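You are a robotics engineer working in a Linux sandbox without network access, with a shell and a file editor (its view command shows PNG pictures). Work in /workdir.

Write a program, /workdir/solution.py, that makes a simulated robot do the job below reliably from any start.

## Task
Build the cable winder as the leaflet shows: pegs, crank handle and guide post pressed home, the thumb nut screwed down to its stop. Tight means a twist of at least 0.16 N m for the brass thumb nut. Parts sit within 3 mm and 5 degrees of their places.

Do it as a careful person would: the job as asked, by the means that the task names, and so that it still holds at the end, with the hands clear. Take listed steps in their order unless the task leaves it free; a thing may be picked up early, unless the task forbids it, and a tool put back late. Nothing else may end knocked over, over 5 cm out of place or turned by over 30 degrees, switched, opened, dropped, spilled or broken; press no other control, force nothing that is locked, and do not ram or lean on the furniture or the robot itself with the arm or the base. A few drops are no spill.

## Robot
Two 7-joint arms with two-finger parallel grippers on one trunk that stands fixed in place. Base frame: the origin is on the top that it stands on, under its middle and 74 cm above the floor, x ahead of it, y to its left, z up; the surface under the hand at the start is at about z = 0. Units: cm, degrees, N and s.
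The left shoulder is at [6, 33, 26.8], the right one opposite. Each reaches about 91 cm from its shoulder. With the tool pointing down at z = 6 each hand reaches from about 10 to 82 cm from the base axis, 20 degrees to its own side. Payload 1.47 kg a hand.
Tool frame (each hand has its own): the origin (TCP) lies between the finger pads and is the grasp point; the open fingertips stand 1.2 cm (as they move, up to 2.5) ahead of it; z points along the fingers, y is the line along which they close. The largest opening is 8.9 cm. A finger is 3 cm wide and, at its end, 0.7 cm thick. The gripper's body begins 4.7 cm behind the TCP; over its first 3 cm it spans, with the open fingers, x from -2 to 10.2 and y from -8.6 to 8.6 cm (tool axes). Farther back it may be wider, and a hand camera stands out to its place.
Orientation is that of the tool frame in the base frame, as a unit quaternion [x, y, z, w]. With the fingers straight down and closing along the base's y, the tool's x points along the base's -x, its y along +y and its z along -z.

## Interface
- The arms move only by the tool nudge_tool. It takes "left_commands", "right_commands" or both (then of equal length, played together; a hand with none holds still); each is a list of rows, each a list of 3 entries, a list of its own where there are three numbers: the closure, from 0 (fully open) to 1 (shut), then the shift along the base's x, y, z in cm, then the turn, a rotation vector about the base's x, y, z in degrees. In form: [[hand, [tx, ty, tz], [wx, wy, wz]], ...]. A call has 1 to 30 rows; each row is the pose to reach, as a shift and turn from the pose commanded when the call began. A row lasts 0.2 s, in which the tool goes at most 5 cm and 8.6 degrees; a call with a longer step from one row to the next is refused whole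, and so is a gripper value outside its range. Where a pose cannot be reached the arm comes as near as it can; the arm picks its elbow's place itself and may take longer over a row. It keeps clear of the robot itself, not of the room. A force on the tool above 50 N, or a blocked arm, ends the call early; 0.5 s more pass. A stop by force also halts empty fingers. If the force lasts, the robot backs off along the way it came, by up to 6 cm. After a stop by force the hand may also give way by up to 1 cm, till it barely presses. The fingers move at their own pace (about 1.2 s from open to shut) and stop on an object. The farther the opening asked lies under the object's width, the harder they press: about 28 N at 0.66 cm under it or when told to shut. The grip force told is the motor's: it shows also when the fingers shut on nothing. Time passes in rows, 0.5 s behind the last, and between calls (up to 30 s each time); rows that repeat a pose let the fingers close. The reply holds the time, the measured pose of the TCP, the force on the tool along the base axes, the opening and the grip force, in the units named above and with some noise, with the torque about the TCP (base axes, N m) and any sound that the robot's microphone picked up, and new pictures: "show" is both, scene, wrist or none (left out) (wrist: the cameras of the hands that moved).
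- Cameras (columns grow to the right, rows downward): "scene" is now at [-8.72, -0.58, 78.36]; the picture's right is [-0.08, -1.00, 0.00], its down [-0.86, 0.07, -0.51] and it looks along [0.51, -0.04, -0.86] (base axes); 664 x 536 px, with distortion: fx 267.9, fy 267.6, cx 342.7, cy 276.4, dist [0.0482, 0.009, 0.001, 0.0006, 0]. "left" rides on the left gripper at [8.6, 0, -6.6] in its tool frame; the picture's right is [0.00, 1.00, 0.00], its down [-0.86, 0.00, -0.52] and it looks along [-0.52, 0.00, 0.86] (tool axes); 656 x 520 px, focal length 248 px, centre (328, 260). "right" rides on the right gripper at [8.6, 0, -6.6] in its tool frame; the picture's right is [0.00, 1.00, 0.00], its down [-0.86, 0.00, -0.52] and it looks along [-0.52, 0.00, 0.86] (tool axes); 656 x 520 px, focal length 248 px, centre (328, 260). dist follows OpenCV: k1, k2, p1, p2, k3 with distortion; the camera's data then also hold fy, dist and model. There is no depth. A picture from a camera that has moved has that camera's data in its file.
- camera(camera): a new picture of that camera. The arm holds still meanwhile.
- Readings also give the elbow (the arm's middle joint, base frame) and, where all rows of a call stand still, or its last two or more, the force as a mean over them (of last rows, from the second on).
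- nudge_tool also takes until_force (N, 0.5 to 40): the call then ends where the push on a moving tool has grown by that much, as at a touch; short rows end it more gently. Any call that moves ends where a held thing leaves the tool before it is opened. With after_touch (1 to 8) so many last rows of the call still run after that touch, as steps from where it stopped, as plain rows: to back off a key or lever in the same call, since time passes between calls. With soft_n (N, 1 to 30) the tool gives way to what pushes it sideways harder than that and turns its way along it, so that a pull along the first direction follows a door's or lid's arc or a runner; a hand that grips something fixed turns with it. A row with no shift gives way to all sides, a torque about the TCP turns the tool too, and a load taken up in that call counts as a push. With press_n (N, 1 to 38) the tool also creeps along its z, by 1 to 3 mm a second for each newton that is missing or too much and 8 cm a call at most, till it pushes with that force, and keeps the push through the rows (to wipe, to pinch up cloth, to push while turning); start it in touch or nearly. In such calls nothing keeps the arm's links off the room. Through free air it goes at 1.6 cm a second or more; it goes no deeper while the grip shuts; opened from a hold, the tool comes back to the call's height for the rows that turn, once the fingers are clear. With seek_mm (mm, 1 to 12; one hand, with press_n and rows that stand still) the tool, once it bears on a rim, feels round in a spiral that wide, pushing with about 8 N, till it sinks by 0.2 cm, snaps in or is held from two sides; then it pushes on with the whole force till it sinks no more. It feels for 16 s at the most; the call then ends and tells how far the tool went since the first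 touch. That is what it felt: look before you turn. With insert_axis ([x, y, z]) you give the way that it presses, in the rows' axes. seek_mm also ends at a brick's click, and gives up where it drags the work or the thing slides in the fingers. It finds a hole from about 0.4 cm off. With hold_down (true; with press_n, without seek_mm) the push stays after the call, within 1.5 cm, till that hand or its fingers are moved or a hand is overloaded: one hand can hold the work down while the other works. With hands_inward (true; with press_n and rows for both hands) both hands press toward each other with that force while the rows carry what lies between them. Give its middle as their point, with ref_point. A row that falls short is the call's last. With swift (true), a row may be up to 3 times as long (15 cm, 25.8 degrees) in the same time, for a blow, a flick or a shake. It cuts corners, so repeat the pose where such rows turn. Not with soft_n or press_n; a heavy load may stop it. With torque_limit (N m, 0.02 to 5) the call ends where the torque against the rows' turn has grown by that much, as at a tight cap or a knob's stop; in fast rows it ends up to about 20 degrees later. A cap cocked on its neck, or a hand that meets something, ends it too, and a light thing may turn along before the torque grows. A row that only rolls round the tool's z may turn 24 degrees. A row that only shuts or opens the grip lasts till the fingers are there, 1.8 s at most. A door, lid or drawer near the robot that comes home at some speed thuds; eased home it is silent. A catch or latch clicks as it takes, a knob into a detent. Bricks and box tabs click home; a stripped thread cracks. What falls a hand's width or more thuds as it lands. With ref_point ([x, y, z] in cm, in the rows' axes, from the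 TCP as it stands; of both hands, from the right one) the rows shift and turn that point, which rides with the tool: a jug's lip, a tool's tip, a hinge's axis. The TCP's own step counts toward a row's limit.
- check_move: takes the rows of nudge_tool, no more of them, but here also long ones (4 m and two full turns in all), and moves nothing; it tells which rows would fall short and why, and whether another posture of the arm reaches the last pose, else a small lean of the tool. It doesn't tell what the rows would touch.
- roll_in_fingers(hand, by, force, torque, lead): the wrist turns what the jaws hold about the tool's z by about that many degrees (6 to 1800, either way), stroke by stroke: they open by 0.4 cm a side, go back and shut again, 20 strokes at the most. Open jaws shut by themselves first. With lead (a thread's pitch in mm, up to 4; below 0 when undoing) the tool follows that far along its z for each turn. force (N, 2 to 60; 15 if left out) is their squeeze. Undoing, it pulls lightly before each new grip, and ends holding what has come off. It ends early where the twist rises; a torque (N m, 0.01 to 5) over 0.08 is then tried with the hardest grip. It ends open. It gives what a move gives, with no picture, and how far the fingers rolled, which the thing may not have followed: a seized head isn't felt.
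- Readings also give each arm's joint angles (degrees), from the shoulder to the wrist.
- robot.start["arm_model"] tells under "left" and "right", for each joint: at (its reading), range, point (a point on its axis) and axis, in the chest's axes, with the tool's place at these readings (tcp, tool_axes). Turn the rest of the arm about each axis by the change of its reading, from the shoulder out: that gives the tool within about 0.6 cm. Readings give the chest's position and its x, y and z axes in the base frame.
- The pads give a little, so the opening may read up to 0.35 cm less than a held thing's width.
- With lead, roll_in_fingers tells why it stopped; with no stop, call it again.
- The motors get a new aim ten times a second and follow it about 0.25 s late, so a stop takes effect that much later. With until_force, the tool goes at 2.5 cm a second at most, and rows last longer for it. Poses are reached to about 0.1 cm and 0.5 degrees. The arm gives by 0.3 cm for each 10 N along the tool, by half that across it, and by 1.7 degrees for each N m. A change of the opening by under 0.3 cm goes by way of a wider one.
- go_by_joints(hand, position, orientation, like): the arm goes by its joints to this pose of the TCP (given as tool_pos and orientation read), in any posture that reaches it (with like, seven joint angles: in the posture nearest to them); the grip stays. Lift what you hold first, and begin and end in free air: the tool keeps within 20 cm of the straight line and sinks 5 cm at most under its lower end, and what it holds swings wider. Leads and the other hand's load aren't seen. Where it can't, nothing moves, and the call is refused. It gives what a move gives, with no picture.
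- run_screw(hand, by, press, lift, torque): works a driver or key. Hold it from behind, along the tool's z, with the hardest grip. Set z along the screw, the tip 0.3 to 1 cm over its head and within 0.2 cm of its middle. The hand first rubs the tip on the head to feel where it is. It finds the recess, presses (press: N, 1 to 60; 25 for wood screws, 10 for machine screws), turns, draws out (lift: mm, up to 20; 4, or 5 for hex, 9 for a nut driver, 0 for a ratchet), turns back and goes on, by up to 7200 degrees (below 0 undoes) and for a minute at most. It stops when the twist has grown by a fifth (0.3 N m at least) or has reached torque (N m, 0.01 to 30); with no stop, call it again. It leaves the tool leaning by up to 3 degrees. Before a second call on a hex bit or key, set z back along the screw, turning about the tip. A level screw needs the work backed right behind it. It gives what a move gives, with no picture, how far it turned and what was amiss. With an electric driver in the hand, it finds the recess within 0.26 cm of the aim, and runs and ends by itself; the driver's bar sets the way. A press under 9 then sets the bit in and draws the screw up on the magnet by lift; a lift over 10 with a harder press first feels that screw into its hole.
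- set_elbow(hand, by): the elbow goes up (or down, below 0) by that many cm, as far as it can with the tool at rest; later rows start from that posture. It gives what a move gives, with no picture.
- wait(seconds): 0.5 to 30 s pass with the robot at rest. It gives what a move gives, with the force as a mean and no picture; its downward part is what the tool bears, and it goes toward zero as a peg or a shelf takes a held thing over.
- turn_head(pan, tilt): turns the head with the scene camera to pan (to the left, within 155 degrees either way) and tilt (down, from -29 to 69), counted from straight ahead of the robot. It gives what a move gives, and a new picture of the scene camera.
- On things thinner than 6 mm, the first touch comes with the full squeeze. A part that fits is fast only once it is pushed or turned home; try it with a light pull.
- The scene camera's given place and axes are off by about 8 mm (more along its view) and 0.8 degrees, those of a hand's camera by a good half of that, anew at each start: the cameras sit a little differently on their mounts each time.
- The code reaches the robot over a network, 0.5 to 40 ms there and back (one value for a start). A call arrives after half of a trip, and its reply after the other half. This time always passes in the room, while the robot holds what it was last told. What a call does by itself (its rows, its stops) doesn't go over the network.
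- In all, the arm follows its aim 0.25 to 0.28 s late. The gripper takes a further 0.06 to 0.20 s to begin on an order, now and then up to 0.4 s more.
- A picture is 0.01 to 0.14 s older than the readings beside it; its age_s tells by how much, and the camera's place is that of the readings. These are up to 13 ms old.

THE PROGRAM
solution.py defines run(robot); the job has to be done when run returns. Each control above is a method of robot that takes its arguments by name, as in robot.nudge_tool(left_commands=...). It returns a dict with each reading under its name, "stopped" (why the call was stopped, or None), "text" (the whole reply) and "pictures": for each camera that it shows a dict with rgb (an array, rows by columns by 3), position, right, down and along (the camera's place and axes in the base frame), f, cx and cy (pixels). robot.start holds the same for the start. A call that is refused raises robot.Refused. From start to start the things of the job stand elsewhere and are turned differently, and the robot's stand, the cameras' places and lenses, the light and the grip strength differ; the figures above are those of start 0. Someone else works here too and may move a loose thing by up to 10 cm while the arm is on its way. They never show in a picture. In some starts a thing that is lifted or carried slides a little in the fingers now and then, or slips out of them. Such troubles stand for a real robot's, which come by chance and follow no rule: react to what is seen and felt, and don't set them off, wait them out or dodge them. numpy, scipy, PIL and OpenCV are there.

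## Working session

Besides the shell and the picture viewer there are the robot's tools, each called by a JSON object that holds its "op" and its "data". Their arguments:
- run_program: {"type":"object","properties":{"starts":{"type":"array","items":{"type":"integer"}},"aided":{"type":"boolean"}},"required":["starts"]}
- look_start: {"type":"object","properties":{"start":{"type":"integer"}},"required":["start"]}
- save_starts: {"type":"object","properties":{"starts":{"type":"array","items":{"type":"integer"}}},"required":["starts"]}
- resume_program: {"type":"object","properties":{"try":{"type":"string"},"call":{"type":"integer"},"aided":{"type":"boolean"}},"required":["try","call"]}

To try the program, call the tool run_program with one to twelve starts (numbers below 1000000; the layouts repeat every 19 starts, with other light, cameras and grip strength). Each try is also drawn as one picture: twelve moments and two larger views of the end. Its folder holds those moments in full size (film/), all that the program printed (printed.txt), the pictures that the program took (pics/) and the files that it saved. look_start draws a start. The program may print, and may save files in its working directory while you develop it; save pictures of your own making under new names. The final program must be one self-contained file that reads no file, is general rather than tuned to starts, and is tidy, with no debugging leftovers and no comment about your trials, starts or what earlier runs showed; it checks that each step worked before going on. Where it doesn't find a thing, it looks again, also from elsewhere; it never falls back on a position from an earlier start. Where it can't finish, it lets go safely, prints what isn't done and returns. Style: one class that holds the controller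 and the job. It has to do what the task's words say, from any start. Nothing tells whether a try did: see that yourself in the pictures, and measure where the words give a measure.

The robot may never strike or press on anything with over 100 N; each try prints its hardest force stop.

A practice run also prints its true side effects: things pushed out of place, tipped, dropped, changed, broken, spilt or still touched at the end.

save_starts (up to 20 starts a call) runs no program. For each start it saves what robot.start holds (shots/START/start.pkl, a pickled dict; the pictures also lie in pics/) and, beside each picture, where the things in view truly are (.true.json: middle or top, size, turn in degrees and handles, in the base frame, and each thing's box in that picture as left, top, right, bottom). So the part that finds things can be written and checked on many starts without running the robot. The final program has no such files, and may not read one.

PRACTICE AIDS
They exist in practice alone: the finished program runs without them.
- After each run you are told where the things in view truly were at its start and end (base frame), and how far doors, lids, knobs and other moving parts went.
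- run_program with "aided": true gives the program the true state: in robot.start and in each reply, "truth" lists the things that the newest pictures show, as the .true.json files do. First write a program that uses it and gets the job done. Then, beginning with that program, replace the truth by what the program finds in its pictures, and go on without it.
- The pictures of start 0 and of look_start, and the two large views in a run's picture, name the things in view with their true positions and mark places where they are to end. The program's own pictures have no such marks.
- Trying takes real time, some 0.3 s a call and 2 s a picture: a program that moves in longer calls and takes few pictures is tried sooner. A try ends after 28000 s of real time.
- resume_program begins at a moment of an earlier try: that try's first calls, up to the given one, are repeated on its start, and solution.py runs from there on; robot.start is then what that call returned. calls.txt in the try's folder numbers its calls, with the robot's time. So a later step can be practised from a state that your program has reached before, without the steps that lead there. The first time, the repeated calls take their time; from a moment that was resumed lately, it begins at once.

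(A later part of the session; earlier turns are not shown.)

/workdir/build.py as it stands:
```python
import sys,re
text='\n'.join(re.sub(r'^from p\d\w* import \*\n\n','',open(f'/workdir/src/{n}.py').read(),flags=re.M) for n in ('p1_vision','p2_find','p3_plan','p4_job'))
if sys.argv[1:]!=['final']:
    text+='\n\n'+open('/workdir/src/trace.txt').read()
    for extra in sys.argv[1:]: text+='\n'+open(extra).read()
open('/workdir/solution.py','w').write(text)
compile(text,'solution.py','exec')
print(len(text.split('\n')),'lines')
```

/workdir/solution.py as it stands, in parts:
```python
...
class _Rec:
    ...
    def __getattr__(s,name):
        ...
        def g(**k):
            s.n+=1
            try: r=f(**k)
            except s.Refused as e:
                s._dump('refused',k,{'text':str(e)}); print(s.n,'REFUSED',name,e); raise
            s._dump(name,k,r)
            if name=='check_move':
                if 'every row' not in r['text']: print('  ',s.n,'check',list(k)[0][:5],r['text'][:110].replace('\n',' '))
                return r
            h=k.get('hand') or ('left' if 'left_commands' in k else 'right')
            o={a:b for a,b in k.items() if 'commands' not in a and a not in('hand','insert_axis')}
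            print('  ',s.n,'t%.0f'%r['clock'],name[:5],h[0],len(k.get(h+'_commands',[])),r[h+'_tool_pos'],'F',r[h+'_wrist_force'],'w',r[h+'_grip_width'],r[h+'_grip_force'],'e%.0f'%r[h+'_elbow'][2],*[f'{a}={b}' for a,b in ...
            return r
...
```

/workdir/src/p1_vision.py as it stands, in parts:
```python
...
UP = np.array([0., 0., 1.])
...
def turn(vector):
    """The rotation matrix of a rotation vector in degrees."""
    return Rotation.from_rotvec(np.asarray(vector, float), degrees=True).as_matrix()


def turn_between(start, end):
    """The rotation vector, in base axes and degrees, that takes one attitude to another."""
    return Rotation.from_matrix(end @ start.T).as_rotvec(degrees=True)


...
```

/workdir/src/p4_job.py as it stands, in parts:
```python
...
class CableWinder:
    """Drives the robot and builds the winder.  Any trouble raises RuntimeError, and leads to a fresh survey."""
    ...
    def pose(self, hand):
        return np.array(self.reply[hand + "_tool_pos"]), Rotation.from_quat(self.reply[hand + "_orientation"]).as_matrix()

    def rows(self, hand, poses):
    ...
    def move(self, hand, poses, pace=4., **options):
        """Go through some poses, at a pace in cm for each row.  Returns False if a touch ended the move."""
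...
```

```bash
cd /workdir; grep -v "nudge\|check \|set_e" runs/015_start0/printed.txt | cut -c1-210 | head -150
```

```text
RECOVER 
SURVEY 
  * is_seated ('ring', False, array([ 0.01,  0.  , -0.12, -0.  ])) ['0.17/390']
  * take_stock missing []; block[ 31.5  -24.48  -0.  ] blue[18.52 13.93 -0.  ] yellow[33.45 13.23  0.  ] ring[21.51  4.97 -0.  ] nut[28.62 25.95  0.  ] post[14.7  -5.48  0.  ] handle[ 39.22 -31.54   0.  ] peg[ 
PICK left ring at [21.51  4.97 -0.  ] tilt -18 swing -88 cost 0.0
  * track_part [21.55  4.92 -0.  ] ['0.95/85']
  * track_part [21.54  4.93 -0.  ] ['0.85/85']
  * track_hold (array([ 0.58, -0.05,  3.19]), array([-0.32,  0.  , -0.95])) ['0.87/85']
MOUNT left ring at [33.53 -2.12  4.9 ] tilt -19 swing -83 cost 0.0
  * track_hold (array([ 0.59, -0.03,  3.2 ]), array([-0.33,  0.  , -0.94])) ['0.82/85']
  * track_winder [33.6  -2.12] -105.1 spool [0. 0.] -105.3 ['0.88/235']
  * track_hold (array([ 0.58, -0.02,  3.21]), array([-0.33,  0.  , -0.94])) ['0.82/85']
  * track_winder [33.61 -2.1 ] -105.2 spool [0. 0.] -105.3 ['0.86/234']
  * track_hold (array([ 0.59, -0.01,  3.2 ]), array([-0.34,  0.  , -0.94])) ['0.85/85']
  * track_winder [33.6 -2.1] -105.2 spool [0. 0.] -105.3 ['0.87/231']
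  * track_hold (array([ 0.58, -0.03,  3.21]), array([-0.34,  0.  , -0.94])) ['0.86/85']
  * track_winder [33.61 -2.12] -105.2 spool [0. 0.] -105.3 ['0.87/228']
  * track_hold (array([ 0.57, -0.03,  3.23]), array([-0.34,  0.  , -0.94])) ['0.86/85']
  * track_winder [33.61 -2.11] -105.1 spool [0. 0.] -105.3 ['0.82/229']
  * track_hold (array([ 0.58, -0.03,  3.26]), array([-0.35,  0.  , -0.94])) ['0.88/85']
  * track_winder [33.61 -2.12] -105.2 spool [0. 0.] -105.3 ['0.83/230']
  * track_hold (array([ 0.58, -0.02,  3.24]), array([-0.35,  0.  , -0.94])) ['0.89/85']
  * track_winder [33.61 -2.11] -105.2 spool [0. 0.] -105.3 ['0.82/233']
Trouble: the ring doesn't go in.
RECOVER 
SURVEY 
  * take_stock missing []; block[ 31.51 -24.47  -0.  ] blue[18.53 13.92 -0.  ] yellow[33.45 13.22  0.  ] nut[28.62 25.93 -0.  ] post[14.72 -5.5   0.  ] handle[ 39.23 -31.51   0.  ] peg[ 21.88 -21.51   0.  ] peg
MOUNT left ring at [33.54 -2.14  4.9 ] tilt -21 swing 6 cost 0.0
  * track_hold (array([ 0.59, -0.  ,  3.24]), array([-0.36, -0.  , -0.93])) ['0.91/76']
  * track_winder [33.52 -2.07] -105.3 spool [0. 0.] -105.3 ['0.94/244']
  * track_hold (array([ 0.59, -0.03,  3.26]), array([-0.36, -0.  , -0.93])) ['0.88/78']
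  * track_winder [33.54 -2.06] -105.2 spool [0. 0.] -105.3 ['0.95/242']
  * track_winder [33.5  -2.08] -105.2 spool [0. 0.] -105.3 ['0.91/243']
  * is_seated ('ring', True, array([-0.02, -0.03, -0.1 , -0.  ])) ['0.93/75']
The ring is mounted.
PICK left blue at [18.53 13.92 -0.  ] tilt -18 swing 60 cost 0.0
  * track_part [18.57 13.94 -0.  ] ['0.86/287']
  * track_part [18.58 13.94 -0.  ] ['0.85/271']
  * track_hold (array([ 1.02, -0.  ,  4.71]), array([-0.31, -0.  , -0.95])) ['0.85/250']
MOUNT left blue at [33.5  -2.08  3.  ] tilt -18 swing 36 cost 0.1
  * track_hold (array([ 1.  , -0.01,  4.73]), array([-0.31, -0.  , -0.95])) ['0.85/250']
  * track_winder [33.49 -2.11] -105.2 spool [ 0.03 -0.02] -105.3 ['0.93/253']
  * track_hold (array([ 1.01, -0.01,  4.74]), array([-0.31, -0.  , -0.95])) ['0.86/250']
  * track_winder [33.48 -2.08] -105.3 spool [ 0.04 -0.02] -105.3 ['0.85/236']
  * track_hold (array([ 1.12, -0.04,  4.71]), array([-0.35, -0.  , -0.94])) ['0.86/248']
  * track_winder [33.47 -2.05] -105.3 spool [ 0.04 -0.02] -105.3 ['0.88/240']
  * track_winder [33.5  -2.12] -105.4 spool [ 0.01 -0.01] -105.4 ['0.60/295']
  * is_seated ('blue', True, array([ 0.  ,  0.04, -0.1 , -0.04])) ['0.89/258']
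The blue is mounted.
PICK left peg at [ 21.88 -21.51   0.  ] tilt 0 swing -46 cost 0.1
  * track_part [ 21.92 -21.48   0.  ] ['0.92/93']
  * track_part [ 21.94 -21.48   0.  ] ['0.91/95']
  * track_hold (array([-0.06, -0.02,  4.83]), array([-0.  , -0.01, -1.  ])) ['0.82/81']
MOUNT left peg at [32.71 -5.02  3.2 ] tilt -0 swing -50 cost 0.7
  * track_hold (array([-0.05, -0.02,  4.86]), array([-0.01, -0.01, -1.  ])) ['0.84/83']
  * track_winder [33.56 -2.17] -105.2 spool [-0.02  0.03] -105.3 ['0.86/393']
  * track_hold (array([-0.05, -0.02,  4.86]), array([-0.01, -0.  , -1.  ])) ['0.91/83']
  * track_winder [33.55 -2.25] -105.2 spool [-0.    0.08] -105.1 ['0.91/297']
  * track_winder [33.51 -2.21] -105.2 spool [0.   0.05] -103.0 ['0.88/405']
  * is_seated ('peg', True, array([ 0.02, -0.  ,  0.09, -0.  ])) ['0.93/87']
The peg is mounted.
PICK left peg at [ 15.89 -20.35   0.  ] tilt 0 swing 34 cost 0.0
  * track_part [ 15.92 -20.29   0.  ] ['0.73/91']
  * track_part [ 15.93 -20.3    0.  ] ['0.68/94']
  * track_hold (array([ 0.01, -0.04,  4.84]), array([ 0., -0., -1.])) ['0.88/94']
MOUNT left peg at [36.43 -2.83  3.2 ] tilt 0 swing 37 cost 1.0
  * track_hold (array([ 0.02, -0.04,  4.84]), array([-0.,  0., -1.])) ['0.85/94']
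  * track_winder [33.51 -2.11] -105.4 spool [0.04 0.01] -102.7 ['0.93/470']
  * track_hold (array([ 0.04, -0.03,  4.87]), array([-0.01,  0.  , -1.  ])) ['0.84/94']
  * track_winder [33.51 -2.09] -105.5 spool [0.06 0.02] -102.9 ['0.87/330']
  * track_winder [33.52 -2.12] -105.4 spool [ 0.02 -0.  ] -105.0 ['0.90/476']
  * is_seated ('peg', True, array([-0.  , -0.01, -0.03, -0.  ])) ['0.86/87']
The peg is mounted.
PICK right peg at [ 38.99 -16.53   0.  ] tilt 0 swing 18 cost 0.0
  * track_part [ 38.98 -16.49   0.  ] ['0.73/91']
  * track_part [ 38.94 -16.53   0.  ] ['0.89/94']
  * track_hold (array([0.02, 0.01, 4.87]), array([-0.,  0., -1.])) ['0.86/94']
MOUNT right peg at [34.31  0.77  3.2 ] tilt -0 swing 25 cost 1.0
  * track_hold (array([ 0.01, -0.01,  4.88]), array([-0.,  0., -1.])) ['0.80/94']
  * track_winder [33.51 -2.13] -105.2 spool [-0.01  0.01] -105.4 ['0.84/482']
  * track_hold (array([0.04, 0.  , 4.88]), array([-0.01,  0.  , -1.  ])) ['0.78/94']
  * track_winder [33.55 -2.15] -105.4 spool [-0.01  0.04] -104.6 ['0.79/315']
  * track_winder [33.55 -2.16] -105.3 spool [-0.01 -0.01] -106.7 ['0.80/506']
  * is_seated ('peg', True, array([ 0.  , -0.  ,  0.01, -0.  ])) ['0.90/89']
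The peg is mounted.
PICK right peg at [ 19.52 -30.27   0.  ] tilt -35 swing 61 cost 0.0
  * track_part [ 19.5  -30.31   0.  ] ['0.92/96']
  * track_part [ 19.49 -30.36   0.  ] ['0.89/99']
  * track_hold (array([2.45, 0.04, 4.84]), array([-0.57, -0.01, -0.82])) ['0.79/101']
MOUNT right peg at [30.67 -1.31  3.2 ] tilt -35 swing 111 cost 1.3
  * track_hold (array([2.53, 0.03, 4.73]), array([-0.59, -0.02, -0.81])) ['0.74/101']
  * track_winder [33.61 -2.22] -105.0 spool [-0.07 -0.  ] -106.7 ['0.84/597']
  * track_hold (array([2.57, 0.04, 4.75]), array([-0.6 , -0.01, -0.8 ])) ['0.79/101']
  * track_winder [33.61 -2.16] -104.5 spool [-0.08  0.02] -106.1 ['0.71/469']
  * track_winder [33.59 -2.17] -104.9 spool [-0.03 -0.  ] -107.8 ['0.79/590']
  * is_seated ('peg', True, array([ 0.01,  0.02,  0.05, -0.  ])) ['0.94/85']
The peg is mounted.
PICK right yellow at [33.45 13.22  0.  ] tilt -18 swing 98 cost 0.0
  * track_part [33.49 13.18  0.  ] ['0.92/296']
  * track_part [33.5  13.17  0.  ] ['0.90/287']
  * track_hold (array([ 0.98, -0.01,  4.14]), array([-0.31,  0.  , -0.95])) ['0.88/244']
MOUNT right yellow at [33.59 -2.17  7.6 ] tilt -18 swing 69 cost 0.2
  * track_hold (array([1.  , 0.02, 4.14]), array([-0.31, -0.  , -0.95])) ['0.90/244']
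  * track_winder [33.56 -2.15] -105.5 spool [ 0.03 -0.01] -108.1 ['0.83/561']
  * track_hold (array([1.02, 0.01, 4.14]), array([-0.31,  0.  , -0.95])) ['0.88/244']
  * track_winder [33.54 -2.14] -105.7 spool [ 0.04 -0.01] -108.3 ['0.81/476']
  * track_winder failed ['0.39/708']
Trouble: the winder isn't where it was.
RECOVER 
SURVEY 
Trouble: the winder isn't seen.
RECOVER 
SURVEY 
Trouble: the winder isn't seen.
RECOVER 
SURVEY 
Trouble: the winder isn't seen.
RECOVER 
SURVEY 
Trouble: the winder isn't seen.
RECOVER 
SURVEY 
Trouble: the winder isn't seen.
RECOVER 
SURVEY 
Trouble: the winder isn't seen.
RECOVER 
SURVEY 
Trouble: the winder isn't seen.
FINISH 
RECOVER 
Not done: yellow, nut, handle, post
cpu 323
```

View /workdir/runs/015_start0/film.png

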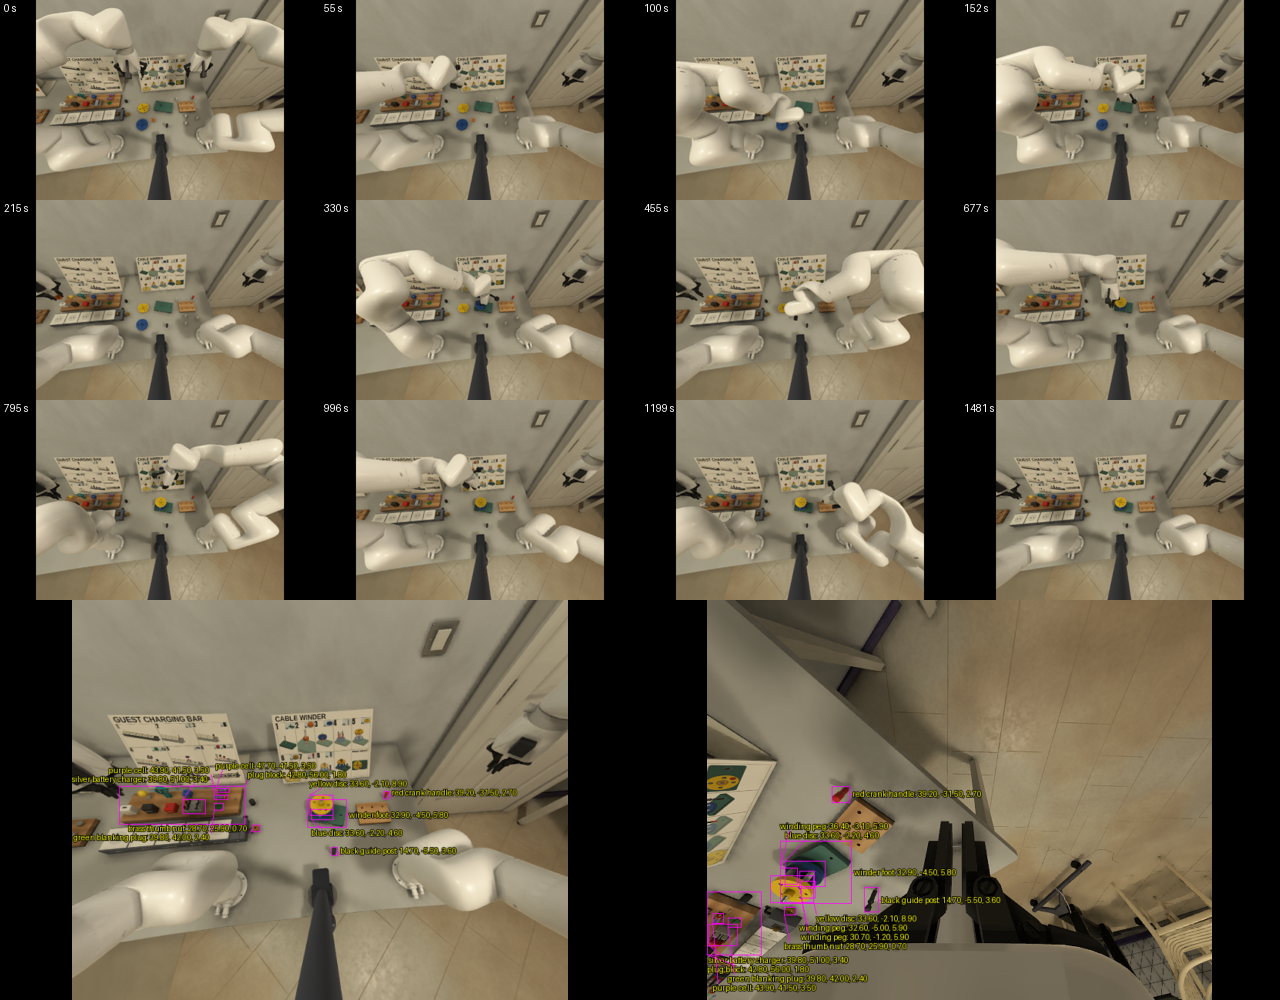

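```bash
cd /workdir; awk '/^PICK left ring/{f=1} f{print; n++} n>62{exit}' runs/015_start0/printed.txt | cut -c1-170
```

```text
PICK left ring at [21.51  4.97 -0.  ] tilt -18 swing -88 cost 0.0
   35 t83 nudge l 20 [27.25, 12.52, 20.32] F [1.0, 0.6, -0.1] w 4.52 0.1 e55  
   36 t88 nudge l 19 [21.18, 4.92, 17.44] F [-0.7, -0.3, 0.6] w 4.52 0.1 e56  
   37 t88 nudge l 1 [21.23, 4.91, 17.46] F [0.5, 0.0, 0.5] w 4.52 0.0 e56 show=wrist  
  * track_part [21.55  4.92 -0.  ] ['0.95/85']
   38 t94 nudge l 9 [21.13, 4.77, 4.89] F [-0.2, -0.3, 0.0] w 4.52 0.1 e56 until_force=6  
   39 t95 nudge l 1 [21.12, 4.75, 4.92] F [0.2, 0.5, -0.1] w 4.52 0.1 e56 show=wrist  
  * track_part [21.54  4.93 -0.  ] ['0.85/85']
   40 t96 nudge l 1 [21.23, 4.7, 4.42] F [-0.3, -0.4, 0.1] w 4.52 0.0 e56 until_force=6  
   41 t97 nudge l 1 [21.37, 4.77, 3.82] F [0.9, 1.0, -0.2] w 4.52 0.0 e56 until_force=6  
   42 t97 nudge l 1 [21.22, 4.66, 3.09] F [-0.4, 0.0, -0.3] w 4.52 0.0 e56 until_force=6  
   43 t100 nudge l 3 [21.23, 4.64, 3.22] F [0.3, 0.3, 2.5] w 2.78 27.9 e56  
   44 t100 nudge l 1 [21.23, 4.63, 3.22] F [0.3, 1.3, 2.8] w 2.78 27.3 e56 show=wrist  
  * track_hold (array([ 0.58, -0.05,  3.19]), array([-0.32,  0.  , -0.95])) ['0.87/85']
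   45 t103 nudge l 10 [21.29, 4.68, 17.54] F [0.0, 0.3, 0.6] w 2.78 26.8 e56  
MOUNT left ring at [33.53 -2.12  4.9 ] tilt -19 swing -83 cost 0.0
   47 t105 nudge l 7 [33.24, -2.42, 17.66] F [-0.4, 0.1, 0.6] w 2.78 27.0 e56  
   48 t106 nudge l 1 [33.24, -2.42, 17.66] F [-0.5, 0.8, -0.5] w 2.78 28.1 e56 show=wrist  
  * track_hold (array([ 0.59, -0.03,  3.2 ]), array([-0.33,  0.  , -0.94])) ['0.82/85']
  * track_winder [33.6  -2.12] -105.1 spool [0. 0.] -105.3 ['0.88/235']
   49 t107 nudge l 1 [33.19, -2.42, 16.29] F [0.0, 0.0, 0.2] w 2.78 27.3 e56 until_force=6  
   50 t108 nudge l 1 [33.22, -2.41, 15.87] F [0.7, -0.5, 0.3] w 2.78 27.9 e56 until_force=6  
   51 t108 nudge l 1 [33.22, -2.4, 15.88] F [-0.1, 0.4, -0.1] w 2.78 27.7 e56 show=wrist  
  * track_hold (array([ 0.58, -0.02,  3.21]), array([-0.33,  0.  , -0.94])) ['0.82/85']
  * track_winder [33.61 -2.1 ] -105.2 spool [0. 0.] -105.3 ['0.86/234']
   52 t109 nudge l 1 [33.23, -2.44, 15.53] F [-0.4, 0.3, 0.7] w 2.78 27.1 e56 until_force=6  
   53 t110 nudge l 1 [33.22, -2.44, 15.16] F [-0.4, 0.3, 0.0] w 2.78 27.4 e56 until_force=6  
   54 t110 nudge l 1 [33.12, -2.45, 15.19] F [-0.9, 0.4, -0.8] w 2.78 27.6 e56 until_force=6  
   55 t111 nudge l 1 [33.24, -2.32, 14.95] F [0.2, -0.8, -0.3] w 2.78 27.2 e55 until_force=6  
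   56 t113 nudge l 5 [33.2, -2.45, 14.46] F [-0.5, -1.1, -0.5] w 2.78 27.7 e55 until_force=4  
   57 t114 nudge l 11 [33.22, -2.44, 13.36] F [-1.5, -0.8, 0.9] w 2.78 26.9 e55 until_force=4 stopped in row 4 (left hand): the force on the tool changed by as much 
   58 t116 nudge l 7 [33.15, -2.44, 16.55] F [0.6, 0.0, 0.6] w 2.78 27.4 e56  
   59 t117 nudge l 1 [33.32, -2.45, 16.38] F [0.2, 0.2, -0.2] w 2.78 27.4 e56 until_force=6  
   60 t118 nudge l 1 [33.21, -2.46, 15.84] F [-0.5, 0.4, 0.2] w 2.78 27.6 e55 until_force=6  
   61 t118 nudge l 1 [33.21, -2.46, 15.86] F [0.1, -1.1, 0.3] w 2.78 27.6 e55 show=wrist  
  * track_hold (array([ 0.59, -0.01,  3.2 ]), array([-0.34,  0.  , -0.94])) ['0.85/85']
  * track_winder [33.6 -2.1] -105.2 spool [0. 0.] -105.3 ['0.87/231']
   62 t119 nudge l 1 [33.22, -2.48, 15.41] F [-0.5, 0.6, -0.8] w 2.78 27.5 e56 until_force=6  
   63 t120 nudge l 1 [33.24, -2.47, 15.3] F [-0.6, 0.4, 0.1] w 2.78 27.3 e56 until_force=6  
   64 t120 nudge l 1 [33.12, -2.5, 15.07] F [-0.2, 0.1, 0.0] w 2.78 27.8 e56 until_force=6  
   65 t121 nudge l 1 [33.23, -2.51, 14.95] F [1.3, 0.6, 0.0] w 2.78 27.6 e56 until_force=6  
   66 t123 nudge l 5 [33.25, -2.52, 14.7] F [-0.2, 1.0, 0.4] w 2.78 27.3 e55 until_force=4 stopped in row 5 (left hand): the force on the tool changed by as much 
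   67 t124 nudge l 4 [33.24, -2.48, 16.44] F [-0.3, -0.3, -0.2] w 2.78 27.3 e56  
   68 t125 nudge l 1 [33.25, -2.48, 16.43] F [0.1, 0.3, -1.0] w 2.78 27.2 e56 until_force=6  
   69 t126 nudge l 1 [33.14, -2.52, 15.71] F [-1.2, 0.3, -1.3] w 2.78 28.1 e55 until_force=6  
   70 t126 nudge l 1 [33.13, -2.42, 15.76] F [0.6, 0.5, -0.1] w 2.78 27.1 e56 show=wrist  
  * track_hold (array([ 0.58, -0.03,  3.21]), array([-0.34,  0.  , -0.94])) ['0.86/85']
  * track_winder [33.61 -2.12] -105.2 spool [0. 0.] -105.3 ['0.87/228']
   71 t127 nudge l 1 [33.3, -2.52, 15.52] F [0.6, -0.8, -0.4] w 2.78 27.6 e56 until_force=6  
   72 t128 nudge l 1 [33.31, -2.49, 15.29] F [-0.1, -1.0, -0.4] w 2.78 27.2 e55 until_force=6  
   73 t129 nudge l 1 [33.31, -2.5, 15.16] F [0.9, 0.5, 0.0] w 2.78 27.9 e55 until_force=6  
   74 t130 nudge l 1 [33.4, -2.52, 14.94] F [0.0, -0.2, -0.1] w 2.78 27.4 e55 until_force=6  
   75 t131 nudge l 5 [33.4, -2.6, 14.74] F [-0.3, -1.3, 0.8] w 2.78 27.3 e55 until_force=4 stopped in row 5 (left hand): the force on the tool changed by as much 
   76 t133 nudge l 4 [33.32, -2.53, 16.42] F [0.5, -0.1, -0.2] w 2.78 27.3 e55  
   77 t133 nudge l 1 [33.2, -2.54, 16.45] F [-0.5, -0.1, 0.7] w 2.78 27.9 e56 until_force=6  
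   78 t134 nudge l 1 [33.19, -2.53, 15.84] F [0.1, -0.1, 0.2] w 2.78 27.5 e56 until_force=6  
   79 t135 nudge l 1 [33.19, -2.5, 15.81] F [-0.7, 0.5, -0.4] w 2.78 27.6 e56 show=wrist  
  * track_hold (array([ 0.57, -0.03,  3.23]), array([-0.34,  0.  , -0.94])) ['0.86/85']
  * track_winder [33.61 -2.11] -105.1 spool [0. 0.] -105.3 ['0.82/229']
   80 t136 nudge l 1 [33.03, -2.51, 15.39] F [0.4, 0.8, -0.1] w 2.78 27.7 e56 until_force=6  
   81 t136 nudge l 1 [33.04, -2.53, 15.28] F [0.4, -1.0, -0.3] w 2.78 27.3 e55 until_force=6  
   82 t137 nudge l 1 [33.14, -2.41, 15.16] F [-0.2, -0.1, -0.9] w 2.78 28.4 e55 until_force=6  
   83 t138 nudge l 1 [33.03, -2.51, 15.06] F [-0.1, 0.4, -0.8] w 2.78 27.2 e55 until_force=6  
```

```bash
cd /workdir; awk '/^MOUNT left ring.*swing 6/{f=1} f{print; n++} n>100{exit}' runs/015_start0/printed.txt | cut -c1-170
```

```text
MOUNT left ring at [33.54 -2.14  4.9 ] tilt -21 swing 6 cost 0.0
   134 t220 nudge l 20 [35.71, 10.77, 20.08] F [0.7, -0.3, 0.3] w 2.64 25.4 e56  
   135 t221 nudge l 6 [34.0, -2.6, 17.66] F [-0.5, -0.5, -0.3] w 2.64 24.8 e53  
   136 t222 nudge l 1 [34.02, -2.56, 17.68] F [0.0, 0.4, -0.6] w 2.64 25.0 e53 show=wrist  
  * track_hold (array([ 0.59, -0.  ,  3.24]), array([-0.36, -0.  , -0.93])) ['0.91/76']
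  * track_winder [33.52 -2.07] -105.3 spool [0. 0.] -105.3 ['0.94/244']
   137 t223 nudge l 1 [34.0, -2.57, 16.39] F [0.5, -0.6, 0.3] w 2.64 24.7 e53 until_force=6  
   138 t224 nudge l 1 [33.9, -2.58, 15.85] F [-0.2, 1.0, -0.5] w 2.64 25.2 e53 until_force=6  
   139 t225 nudge l 1 [33.89, -2.55, 15.85] F [0.8, -0.1, 0.0] w 2.64 25.5 e53 show=wrist  
  * track_hold (array([ 0.59, -0.03,  3.26]), array([-0.36, -0.  , -0.93])) ['0.88/78']
  * track_winder [33.54 -2.06] -105.2 spool [0. 0.] -105.3 ['0.95/242']
   140 t225 nudge l 1 [33.97, -2.55, 15.56] F [-0.3, -0.1, -0.4] w 2.64 24.8 e53 until_force=6  
   141 t226 nudge l 1 [33.83, -2.55, 15.22] F [-0.2, 0.7, -0.9] w 2.64 25.0 e53 until_force=6  
   142 t227 nudge l 1 [33.98, -2.58, 15.14] F [-0.1, -0.7, 0.6] w 2.64 25.4 e53 until_force=6  
   143 t228 nudge l 1 [33.99, -2.58, 15.02] F [-0.5, -0.1, 0.5] w 2.64 25.1 e53 until_force=6  
   144 t229 nudge l 5 [33.93, -2.63, 14.5] F [0.0, -0.4, -0.1] w 2.64 24.9 e53 until_force=4  
   145 t232 nudge l 11 [33.93, -2.59, 9.35] F [0.1, -0.3, -0.1] w 2.64 24.6 e52 until_force=4  
   146 t234 nudge l 8 [33.97, -2.6, 8.18] F [-1.0, 0.2, -0.2] w 2.64 24.9 e51 until_force=4  
   147 t235 nudge l 3 [33.97, -2.59, 8.19] F [1.0, 0.2, 0.5] w 3.82 0.1 e51  
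   148 t237 nudge l 7 [33.94, -2.59, 17.49] F [0.4, 0.6, -0.7] w 3.82 0.0 e53  
   149 t238 nudge l 1 [33.94, -2.65, 17.52] F [0.2, -0.3, -0.7] w 3.82 0.1 e53 show=wrist  
  * track_winder [33.5  -2.08] -105.2 spool [0. 0.] -105.3 ['0.91/243']
  * is_seated ('ring', True, array([-0.02, -0.03, -0.1 , -0.  ])) ['0.93/75']
The ring is mounted.
PICK left blue at [18.53 13.92 -0.  ] tilt -18 swing 60 cost 0.0
   152 t242 nudge l 12 [18.88, 14.0, 17.56] F [-0.4, -0.9, -0.3] w 4.01 0.1 e53  
   153 t243 nudge l 1 [18.91, 13.98, 17.58] F [0.4, -0.2, -0.7] w 4.01 0.0 e53 show=wrist  
  * track_part [18.57 13.94 -0.  ] ['0.86/287']
   154 t248 nudge l 8 [18.8, 14.08, 6.96] F [-0.4, -0.6, 1.1] w 4.01 0.1 e56 until_force=6  
   155 t248 nudge l 1 [18.83, 14.08, 6.99] F [0.2, -0.6, -0.3] w 4.01 0.0 e56 show=wrist  
  * track_part [18.58 13.94 -0.  ] ['0.85/271']
   156 t249 nudge l 1 [18.86, 13.87, 6.63] F [-0.5, -1.4, -0.7] w 4.01 0.0 e56 until_force=6  
   157 t250 nudge l 1 [18.89, 13.94, 5.39] F [0.0, 0.4, -0.1] w 4.01 0.0 e56 until_force=6  
   158 t251 nudge l 1 [19.06, 14.05, 4.77] F [-0.1, 0.2, 0.4] w 4.01 0.1 e57 until_force=6  
   159 t253 nudge l 3 [19.06, 14.05, 4.77] F [-0.5, 0.0, -0.3] w 2.2 23.4 e57  
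   160 t254 nudge l 1 [19.06, 14.05, 4.77] F [-0.6, -0.3, 0.1] w 2.2 23.1 e57 show=wrist  
  * track_hold (array([ 1.02, -0.  ,  4.71]), array([-0.31, -0.  , -0.95])) ['0.85/250']
   161 t256 nudge l 10 [18.97, 14.01, 19.05] F [0.0, -0.1, -2.0] w 2.2 23.3 e53  
MOUNT left blue at [33.5  -2.08  3.  ] tilt -18 swing 36 cost 0.1
   163 t259 nudge l 11 [34.08, -2.21, 18.86] F [0.3, -0.8, -0.8] w 2.2 23.2 e55  
   164 t260 nudge l 1 [34.07, -2.18, 18.88] F [-0.6, -0.4, -1.4] w 2.2 22.8 e55 show=wrist  
  * track_hold (array([ 1.  , -0.01,  4.73]), array([-0.31, -0.  , -0.95])) ['0.85/250']
  * track_winder [33.49 -2.11] -105.2 spool [ 0.03 -0.02] -105.3 ['0.93/253']
   165 t261 nudge l 1 [33.99, -2.3, 18.05] F [-1.0, 0.9, -1.3] w 2.2 23.3 e55 until_force=6  
   166 t262 nudge l 1 [33.99, -2.19, 17.38] F [-0.1, -0.5, -0.6] w 2.2 23.6 e55 until_force=6  
   167 t262 nudge l 1 [33.98, -2.18, 17.4] F [0.8, 0.7, -1.7] w 2.2 23.6 e55 show=wrist  
  * track_hold (array([ 1.01, -0.01,  4.74]), array([-0.31, -0.  , -0.95])) ['0.86/250']
  * track_winder [33.48 -2.08] -105.3 spool [ 0.04 -0.02] -105.3 ['0.85/236']
   168 t263 nudge l 1 [33.99, -2.27, 17.16] F [0.4, -0.2, -0.7] w 2.2 22.6 e54 until_force=6  
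   169 t264 nudge l 1 [34.02, -2.31, 16.89] F [-0.5, 0.5, -1.1] w 2.2 22.9 e54 until_force=6  
   170 t265 nudge l 1 [34.01, -2.31, 16.73] F [0.0, -0.5, -0.5] w 2.2 22.8 e54 until_force=6  
   171 t265 nudge l 1 [33.91, -2.21, 16.62] F [0.3, 0.7, -0.3] w 2.2 23.0 e54 until_force=6  
   172 t267 nudge l 6 [33.97, -2.26, 16.03] F [1.0, 0.1, -0.6] w 2.2 23.6 e54 until_force=4  
   173 t271 nudge l 14 [34.02, -2.26, 9.68] F [0.6, -0.9, -1.0] w 2.2 23.2 e53 until_force=4 stopped in row 14 (left hand): the force on the tool changed by as muc 
   174 t275 nudge l 17 [33.89, -2.16, 17.98] F [-0.6, -0.7, -0.1] w 2.2 23.3 e54  
   175 t275 nudge l 1 [33.98, -2.26, 18.02] F [0.1, 0.9, -1.3] w 2.2 23.2 e55 until_force=6  
   176 t276 nudge l 1 [33.99, -2.17, 17.44] F [0.6, -0.4, -0.9] w 2.2 22.9 e55 until_force=6  
   177 t277 nudge l 1 [33.97, -2.16, 17.44] F [-0.3, -0.8, 0.0] w 2.2 22.8 e55 show=wrist  
  * track_hold (array([ 1.12, -0.04,  4.71]), array([-0.35, -0.  , -0.94])) ['0.86/248']
  * track_winder [33.47 -2.05] -105.3 spool [ 0.04 -0.02] -105.3 ['0.88/240']
   178 t278 nudge l 1 [34.05, -2.31, 17.08] F [0.0, -0.5, -1.2] w 2.2 23.3 e54 until_force=6  
   179 t278 nudge l 1 [34.1, -2.23, 16.81] F [0.8, 0.3, -0.9] w 2.2 23.1 e54 until_force=6  
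   180 t279 nudge l 1 [34.08, -2.32, 16.76] F [-0.7, 0.0, -0.7] w 2.2 23.1 e54 until_force=6  
   181 t280 nudge l 1 [34.1, -2.2, 16.57] F [-0.6, -0.1, -1.0] w 2.2 23.2 e54 until_force=6  
   182 t281 nudge l 5 [34.09, -2.25, 16.01] F [1.5, -0.7, -0.5] w 2.2 23.1 e54 until_force=4  
   183 t285 nudge l 14 [34.06, -2.3, 9.03] F [1.0, -1.2, -0.4] w 2.2 23.2 e53 until_force=4  
   184 t287 nudge l 11 [34.07, -2.26, 7.76] F [1.6, -1.6, 1.9] w 2.2 23.5 e52 until_force=4  
   185 t289 nudge l 3 [34.02, -2.2, 7.6] F [-0.7, 0.9, 0.0] w 3.25 0.1 e52  
   186 t291 nudge l 7 [34.04, -2.23, 17.43] F [0.6, 0.1, 0.2] w 3.25 0.1 e54  
   187 t292 nudge l 1 [34.05, -2.25, 17.41] F [-0.5, 0.3, -0.4] w 3.25 0.0 e54 show=wrist  
  * track_winder [33.5  -2.12] -105.4 spool [ 0.01 -0.01] -105.4 ['0.60/295']
  * is_seated ('blue', True, array([ 0.  ,  0.04, -0.1 , -0.04])) ['0.89/258']
The blue is mounted.
PICK left peg at [ 21.88 -21.51   0.  ] tilt 0 swing -46 cost 0.1
   190 t301 nudge l 20 [23.99, -21.45, 17.52] F [0.9, -0.8, -1.0] w 3.25 0.1 e52  
   191 t302 nudge l 1 [21.93, -21.56, 17.55] F [-0.2, -0.4, -0.4] w 3.25 0.0 e52  
   192 t302 nudge l 1 [21.94, -21.58, 17.58] F [0.1, 0.0, -0.1] w 3.25 0.1 e52 show=wrist  
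  * track_part [ 21.92 -21.48   0.  ] ['0.92/93']
   193 t306 nudge l 6 [21.91, -21.49, 9.09] F [-0.3, 0.3, 0.4] w 3.25 0.1 e50 until_force=6  
   194 t307 nudge l 1 [21.91, -21.5, 9.12] F [0.1, 0.0, 0.5] w 3.25 0.1 e50 show=wrist  
  * track_part [ 21.94 -21.48   0.  ] ['0.91/95']
   195 t308 nudge l 1 [21.89, -21.49, 8.58] F [-0.2, 1.3, 0.2] w 3.25 0.1 e50 until_force=6  
   196 t310 nudge l 3 [22.0, -21.4, 5.59] F [0.5, 0.4, 0.3] w 3.25 0.1 e49 until_force=6  
   197 t311 nudge l 1 [21.87, -21.58, 4.84] F [0.5, 0.1, -0.6] w 3.25 0.1 e49 until_force=6  
   198 t312 nudge l 3 [21.86, -21.57, 4.83] F [-0.6, -1.2, -0.8] w 1.33 22.2 e49  
   199 t313 nudge l 1 [21.86, -21.58, 4.83] F [-1.1, -0.5, -0.1] w 1.33 22.4 e49 show=wrist  
  * track_hold (array([-0.06, -0.02,  4.83]), array([-0.  , -0.01, -1.  ])) ['0.82/81']
   200 t316 nudge l 10 [21.81, -21.43, 19.04] F [0.2, -0.1, -0.6] w 1.33 22.5 e52  
MOUNT left peg at [32.71 -5.02  3.2 ] tilt -0 swing -50 cost 0.7
   202 t319 nudge l 10 [32.48, -5.15, 19.14] F [-0.4, -0.8, 0.4] w 1.33 22.5 e56  
   203 t319 nudge l 1 [32.49, -5.14, 19.14] F [0.2, 0.2, -0.2] w 1.33 22.6 e56 show=wrist  
  * track_hold (array([-0.05, -0.02,  4.86]), array([-0.01, -0.01, -1.  ])) ['0.84/83']
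  * track_winder [33.56 -2.17] -105.2 spool [-0.02  0.03] -105.3 ['0.86/393']
   204 t323 nudge l 6 [32.78, -5.18, 10.75] F [-1.2, 0.3, -0.4] w 1.33 22.3 e55 until_force=6  
   205 t324 nudge l 1 [32.75, -5.18, 10.03] F [-0.9, 0.7, -0.4] w 1.33 22.9 e55 until_force=6  
   206 t325 nudge l 1 [32.75, -5.17, 10.02] F [0.7, 0.3, -0.2] w 1.33 22.5 e55 show=wrist  
  * track_hold (array([-0.05, -0.02,  4.86]), array([-0.01, -0.  , -1.  ])) ['0.91/83']
  * track_winder [33.55 -2.25] -105.2 spool [-0.    0.08] -105.1 ['0.91/297']
   207 t326 nudge l 1 [32.75, -5.15, 9.79] F [1.4, -0.3, -0.1] w 1.33 22.7 e55 until_force=6  
   208 t326 nudge l 1 [32.63, -5.19, 9.44] F [-0.7, -0.2, 0.2] w 1.33 22.1 e55 until_force=6  
   209 t327 nudge l 1 [32.64, -5.07, 9.35] F [0.2, -0.5, 0.2] w 1.33 22.7 e55 until_force=6  
```

```bash
cd /workdir; cat > v/e1.txt <<'E'
def _run(robot):
    j=CableWinder(robot); h='left'; j.closure[h]=1-(2.76-.85)/8.9; j.hand=h
    p0,R0=j.pose(h); hold=np.array([.58,-.02,3.2])
    base=np.array([33.54,-2.12,11.6])-R0@hold
    print('base',base)
    for name,opt,pace in (('soft',dict(soft_n=1.5,until_force=10),.25),('hard8',dict(until_force=9),.25)):
      for off in ((0,0),(.15,0),(-.15,0),(0,.15),(0,-.2)):
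        aim=base+[*off,0]
        j.move(h,[(aim+1*UP,R0)],1)
        for z in (.6,.4,.25): j.move(h,[(aim+z*UP,R0)],1)
        print('TRY',name,off,'err',j.pose(h)[0]-base)
        p,R=j.pose(h)
        ok=j.move(h,[(p-4.5*UP,R)],pace,**opt)
        print('RES',name,off,ok,j.pose(h)[0]-base,turn_between(R0,j.pose(h)[1]),[(t['centre'],t['yaw']) for t in robot.camera(camera='left').get('truth',[]) if 'foot' in t['name']])
        print([l for l in j.reply['text'].split('\n') if not l.startswith(('left_','right_','chest','head','clock'))])
        p,R=j.pose(h)
        j.move(h,[(np.r_[p[:2],base[2]+.6],R)],.5)
E
sed -i "s/            h=k.get('hand') or/            if name=='camera': return r\n            h=k.get('hand') or/" src/trace.txt; python3 build.py v/e1.txt; sed -n 54,57p runs/015_start0/calls.txt | cut -c1-150
```

```text
1396 lines
54 110.5 s nudge_tool
55 111.2 s nudge_tool
56 112.8 s nudge_tool
57 114.1 s nudge_tool
```

{"op": "resume_program", "data": {"try": "015_start0", "call": 55, "aided": true}}

```text
start 0: the program ran to its end; ended at 174 s after 70 calls; force stops 0; side effects: cw ring is still touched; picture: runs/016_start0/film.png
truly, at the start (base frame, cm): winder foot middle [32.9, -4.5, 5.8], turned -105.0 degrees; orange bearing ring middle [21.5, 5.0, 0.6], turned -130.0 degrees; blue disc middle [18.6, 13.9, 1.6], turned 94.0 degrees; yellow disc middle [33.5, 13.2, 1.3], turned -67.0 degrees; winding peg middle [15.9, -20.3, 2.7], turned 177.0 degrees; winding peg middle [39.0, -16.5, 2.7], turned 4.0 degrees; winding peg middle [21.9, -21.5, 2.7], turned -85.0 degrees; winding peg middle [19.5, -30.3, 2.7], turned 29.0 degrees; brass thumb nut middle [28.7, 25.9, 0.7], turned 137.0 degrees; red crank handle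 middle [39.2, -31.5, 2.7], turned 130.0 degrees; black guide post middle [14.7, -5.5, 3.6], turned 97.0 degrees; peg block middle [31.5, -24.5, 0.9], turned -90.0 degrees; cable winder leaflet middle [61.3, -5.7, 13.3], turned -89.0 degrees; black fuse cap middle [41.5, 28.5, 1.3], turned 90.0 degrees; ceramic fuse middle [42.8, 35.5, 2.0], turned 90.0 degrees; light switch rocker middle [73.5, -47.0, 45.3], turned to 7.0 degrees (shut -7.0, open 7.0)
truly, at the end (base frame, cm): winder foot middle [32.9, -4.5, 5.8], turned -105.0 degrees; orange bearing ring middle [33.4, -2.3, 12.9], turned -114.0 degrees; blue disc middle [18.6, 13.9, 1.6], turned 94.0 degrees; yellow disc middle [33.5, 13.2, 1.3], turned -67.0 degrees; winding peg middle [15.9, -20.3, 2.7], turned 177.0 degrees; winding peg middle [39.0, -16.5, 2.7], turned 4.0 degrees; winding peg middle [21.9, -21.5, 2.7], turned -85.0 degrees; winding peg middle [19.5, -30.3, 2.7], turned 29.0 degrees; brass thumb nut middle [28.7, 25.9, 0.7], turned 137.0 degrees; red crank handle middle [39.2, -31.5, 2.7], turned 130.0 degrees; black guide post middle [14.7, -5.5, 3.6], turned 97.0 degrees; peg block middle [31.5, -24.5, 0.9], turned -90.0 degrees; cable winder leaflet middle [61.3, -5.7, 13.3], turned -89.0 degrees; black fuse cap middle [41.5, 28.5, 1.3], turned 90.0 degrees; ceramic fuse middle [42.8, 35.5, 2.0], turned 90.0 degrees
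truly, parts that move: light switch rocker turns from -7 (shut) to 7 (open) degrees: 7 at the start, 7 to 7 on the way, 7 at the end
Y hard8 (-0.15, 0) err [-0.17 -0.05  0.24]
   54 t163 nudge l 19 [33.03, -2.64, 14.66] F [-0.2, -0.1, -0.8] w 2.83 27.4 e56 until_force=9 stopped in row 5 (left hand): the force on the tool changed by as much 
RES hard8 (-0.15, 0) False [-0.14 -0.16 -0.15] [-0.3  -0.12 -0.16] [([32.9, -4.5, 5.8], -105.0)]
["left joints allow a turn about the tool's z of: [110.0, -240.0]", "stopped in row 5 (left hand): the force on the tool changed by as much as was asked; the commanded pose now lies on the row's line, as far along as the tool got"]
   56 t164 nudge l 2 [33.06, -2.52, 15.39] F [-0.6, 0.3, 0.0] w 2.83 27.3 e56  
   57 t164 nudge l 1 [33.15, -2.36, 15.83] F [0.7, 0.5, -0.3] w 2.83 27.8 e56  
   58 t165 nudge l 1 [33.19, -2.38, 15.47] F [0.2, -0.2, -0.5] w 2.83 27.0 e56  
   59 t166 nudge l 1 [33.15, -2.26, 15.22] F [0.4, 0.3, -0.3] w 2.83 27.0 e56  
   60 t166 nudge l 1 [33.14, -2.38, 15.07] F [-1.1, 0.3, -0.3] w 2.83 27.3 e56  
TRY hard8 (0, 0.15) err [-0.03  0.1   0.26]
   61 t168 nudge l 19 [33.12, -2.42, 14.73] F [-1.9, -0.3, 0.6] w 2.83 27.5 e56 until_force=9 stopped in row 4 (left hand): the force on the tool changed by as much 
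RES hard8 (0, 0.15) False [-0.05  0.06 -0.08] [ 0.1  -0.2  -0.12] [([32.9, -4.5, 5.8], -105.0)]
["left joints allow a turn about the tool's z of: [110.0, -230.0]", "stopped in row 4 (left hand): the force on the tool changed by as much as was asked; the commanded pose now lies on the row's line, as far along as the tool got"]
   63 t169 nudge l 2 [33.15, -2.33, 15.44] F [1.2, 0.3, -0.7] w 2.83 27.4 e56  
   64 t170 nudge l 1 [33.27, -2.67, 15.83] F [0.1, 0.1, -0.1] w 2.83 26.6 e55  
   65 t170 nudge l 1 [33.13, -2.68, 15.51] F [-0.3, -0.2, 0.4] w 2.83 27.1 e56  
   66 t171 nudge l 1 [33.18, -2.7, 15.17] F [-0.7, 0.5, -0.3] w 2.83 27.9 e56  
   67 t172 nudge l 1 [33.19, -2.7, 14.99] F [0.1, 0.9, -1.4] w 2.83 27.3 e55  
TRY hard8 (0, -0.2) err [ 0.02 -0.22  0.18]
   68 t173 nudge l 19 [33.18, -2.74, 14.62] F [-1.7, 0.5, 0.1] w 2.83 28.0 e55 until_force=9 stopped in row 5 (left hand): the force on the tool changed by as much 
RES hard8 (0, -0.2) False [ 0.01 -0.26 -0.19] [0.29 0.34 0.44] [([32.9, -4.5, 5.8], -105.0)]
["left joints allow a turn about the tool's z of: [110.0, -240.0]", "stopped in row 5 (left hand): the force on the tool changed by as much as was asked; the commanded pose now lies on the row's line, as far along as the tool got"]
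   70 t174 nudge l 2 [33.08, -2.66, 15.39] F [-0.2, 0.0, -0.9] w 2.83 27.8 e55  
cpu 1
```

```bash
cd /workdir; grep -A2 "^TRY\|CRASH" runs/016*/printed.txt | cut -c1-220
```

```text
TRY soft (0, 0) err [ 0.02 -0.11  0.19]
   5 t118 nudge l 19 [33.18, -2.49, 10.52] F [0.6, 1.0, -0.1] w 2.83 27.4 e55 soft_n=1.5 until_force=10  
RES soft (0, 0) True [ 0.01 -0.01 -4.29] [0. 0. 0.] [([32.9, -4.5, 5.8], -105.0)]
--
TRY soft (0.15, 0) err [ 0.16 -0.05  0.25]
   12 t125 nudge l 19 [33.25, -2.58, 14.72] F [-0.3, 0.1, 0.6] w 2.83 27.1 e55 soft_n=1.5 until_force=10 stopped in row 5 (left hand): the force on the tool changed by as much 
RES soft (0.15, 0) False [ 0.08 -0.1  -0.09] [-0.23 -0.09  0.07] [([32.9, -4.5, 5.8], -105.0)]
--
TRY soft (-0.15, 0) err [-0.12 -0.05  0.19]
   19 t132 nudge l 19 [33.19, -2.5, 13.4] F [0.4, -0.3, 1.2] w 2.83 28.1 e55 soft_n=1.5 until_force=10 stopped in row 10 (left hand): the force on the tool changed by as muc 
RES soft (-0.15, 0) False [ 0.02 -0.02 -1.41] [-0.12  0.48 -0.47] [([32.9, -4.5, 5.8], -105.0)]
--
TRY soft (0, 0.15) err [-0.01  0.07  0.31]
   26 t138 nudge l 19 [33.18, -2.47, 13.38] F [0.6, 0.2, 0.9] w 2.83 27.4 e56 soft_n=1.5 until_force=10 stopped in row 10 (left hand): the force on the tool changed by as muc 
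RES soft (0, 0.15) False [ 0.01  0.01 -1.43] [-0.12 -0.05  0.09] [([32.9, -4.5, 5.8], -105.0)]
--
TRY soft (0, -0.2) err [-0.01 -0.19  0.24]
   33 t144 nudge l 19 [33.13, -2.69, 14.64] F [0.2, 0.8, 0.0] w 2.83 27.5 e55 soft_n=1.5 until_force=10 stopped in row 6 (left hand): the force on the tool changed by as much 
RES soft (0, -0.2) False [-0.04 -0.21 -0.17] [ 0.39 -0.11  0.19] [([32.9, -4.5, 5.8], -105.0)]
--
TRY hard8 (0, 0) err [ 0.   -0.02  0.27]
   40 t151 nudge l 19 [33.2, -2.44, 13.3] F [-0.1, -0.8, 1.0] w 2.83 27.4 e55 until_force=9 stopped in row 11 (left hand): the force on the tool changed by as muc 
RES hard8 (0, 0) False [ 0.03  0.04 -1.51] [ 0.41 -0.1   0.08] [([32.9, -4.5, 5.8], -105.0)]
--
TRY hard8 (0.15, 0) err [0.2  0.04 0.25]
   47 t157 nudge l 19 [33.3, -2.51, 14.67] F [-0.9, -0.3, 1.2] w 2.83 27.3 e55 until_force=9 stopped in row 5 (left hand): the force on the tool changed by as much 
RES hard8 (0.15, 0) False [ 0.13 -0.03 -0.14] [-0.   -0.24 -0.14] [([32.9, -4.5, 5.8], -105.0)]
--
TRY hard8 (-0.15, 0) err [-0.17 -0.05  0.24]
   54 t163 nudge l 19 [33.03, -2.64, 14.66] F [-0.2, -0.1, -0.8] w 2.83 27.4 e56 until_force=9 stopped in row 5 (left hand): the force on the tool changed by as much 
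RES hard8 (-0.15, 0) False [-0.14 -0.16 -0.15] [-0.3  -0.12 -0.16] [([32.9, -4.5, 5.8], -105.0)]
--
TRY hard8 (0, 0.15) err [-0.03  0.1   0.26]
   61 t168 nudge l 19 [33.12, -2.42, 14.73] F [-1.9, -0.3, 0.6] w 2.83 27.5 e56 until_force=9 stopped in row 4 (left hand): the force on the tool changed by as much 
RES hard8 (0, 0.15) False [-0.05  0.06 -0.08] [ 0.1  -0.2  -0.12] [([32.9, -4.5, 5.8], -105.0)]
--
TRY hard8 (0, -0.2) err [ 0.02 -0.22  0.18]
   68 t173 nudge l 19 [33.18, -2.74, 14.62] F [-1.7, 0.5, 0.1] w 2.83 28.0 e55 until_force=9 stopped in row 5 (left hand): the force on the tool changed by as much 
RES hard8 (0, -0.2) False [ 0.01 -0.26 -0.19] [0.29 0.34 0.44] [([32.9, -4.5, 5.8], -105.0)]
```

```bash
cd /workdir; cat > v/e1.txt <<'E'
def _run(robot):
    j=CableWinder(robot); h='left'; j.closure[h]=1-(2.76-.85)/8.9; j.hand=h
    p0,R0=j.pose(h); hold=np.array([.58,-.02,3.2])
    base=np.array([33.54,-2.12,11.6])-R0@hold
    def say(*a):
        print('RES',*a,j.pose(h)[0]-base,turn_between(R0,j.pose(h)[1]),'t',j.reply['clock'],[(t['centre'],t['yaw'],t['tilt']) for t in robot.camera(camera='left').get('truth',[]) if 'foot' in t['name'] or 'ring' in t['name']])
        print([l for l in j.reply['text'].split('\n') if not l.startswith(('left','right','chest','head','clock'))])
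    for name in ('dither','seek'):
      for off in ((.15,0),(-.2,.1),(0,.08),(0,-.3)):
        aim=base+[*off,0]
        j.move(h,[(aim+1*UP,R0)],1)
        for z in (.6,.25): j.move(h,[(aim+z*UP,R0)],1)
        print('TRY',name,off,'err',j.pose(h)[0]-base,'t',j.reply['clock'])
        p,R=j.pose(h)
        if name=='seek':
            j.reply=robot.nudge_tool(**j.rows(h,[(p,R)]*2),press_n=4,seek_mm=4,insert_axis=[0,0,-1]); say(name,off)
        else:
            for k in range(2):
                p,R=j.pose(h)
                poses=[(p+turn(60*i*UP)[:,0]*.02*i,R) for i in range(15)]
                j.reply=robot.nudge_tool(**j.rows(h,poses),press_n=3,insert_axis=[0,0,-1]); say(name,off)
                if j.pose(h)[0][2]<base[2]-2: break
        p,R=j.pose(h)
        j.move(h,[(np.r_[base[:2],base[2]+.6],R)],.5)
E
python3 build.py v/e1.txt
```

```text
1403 lines
```

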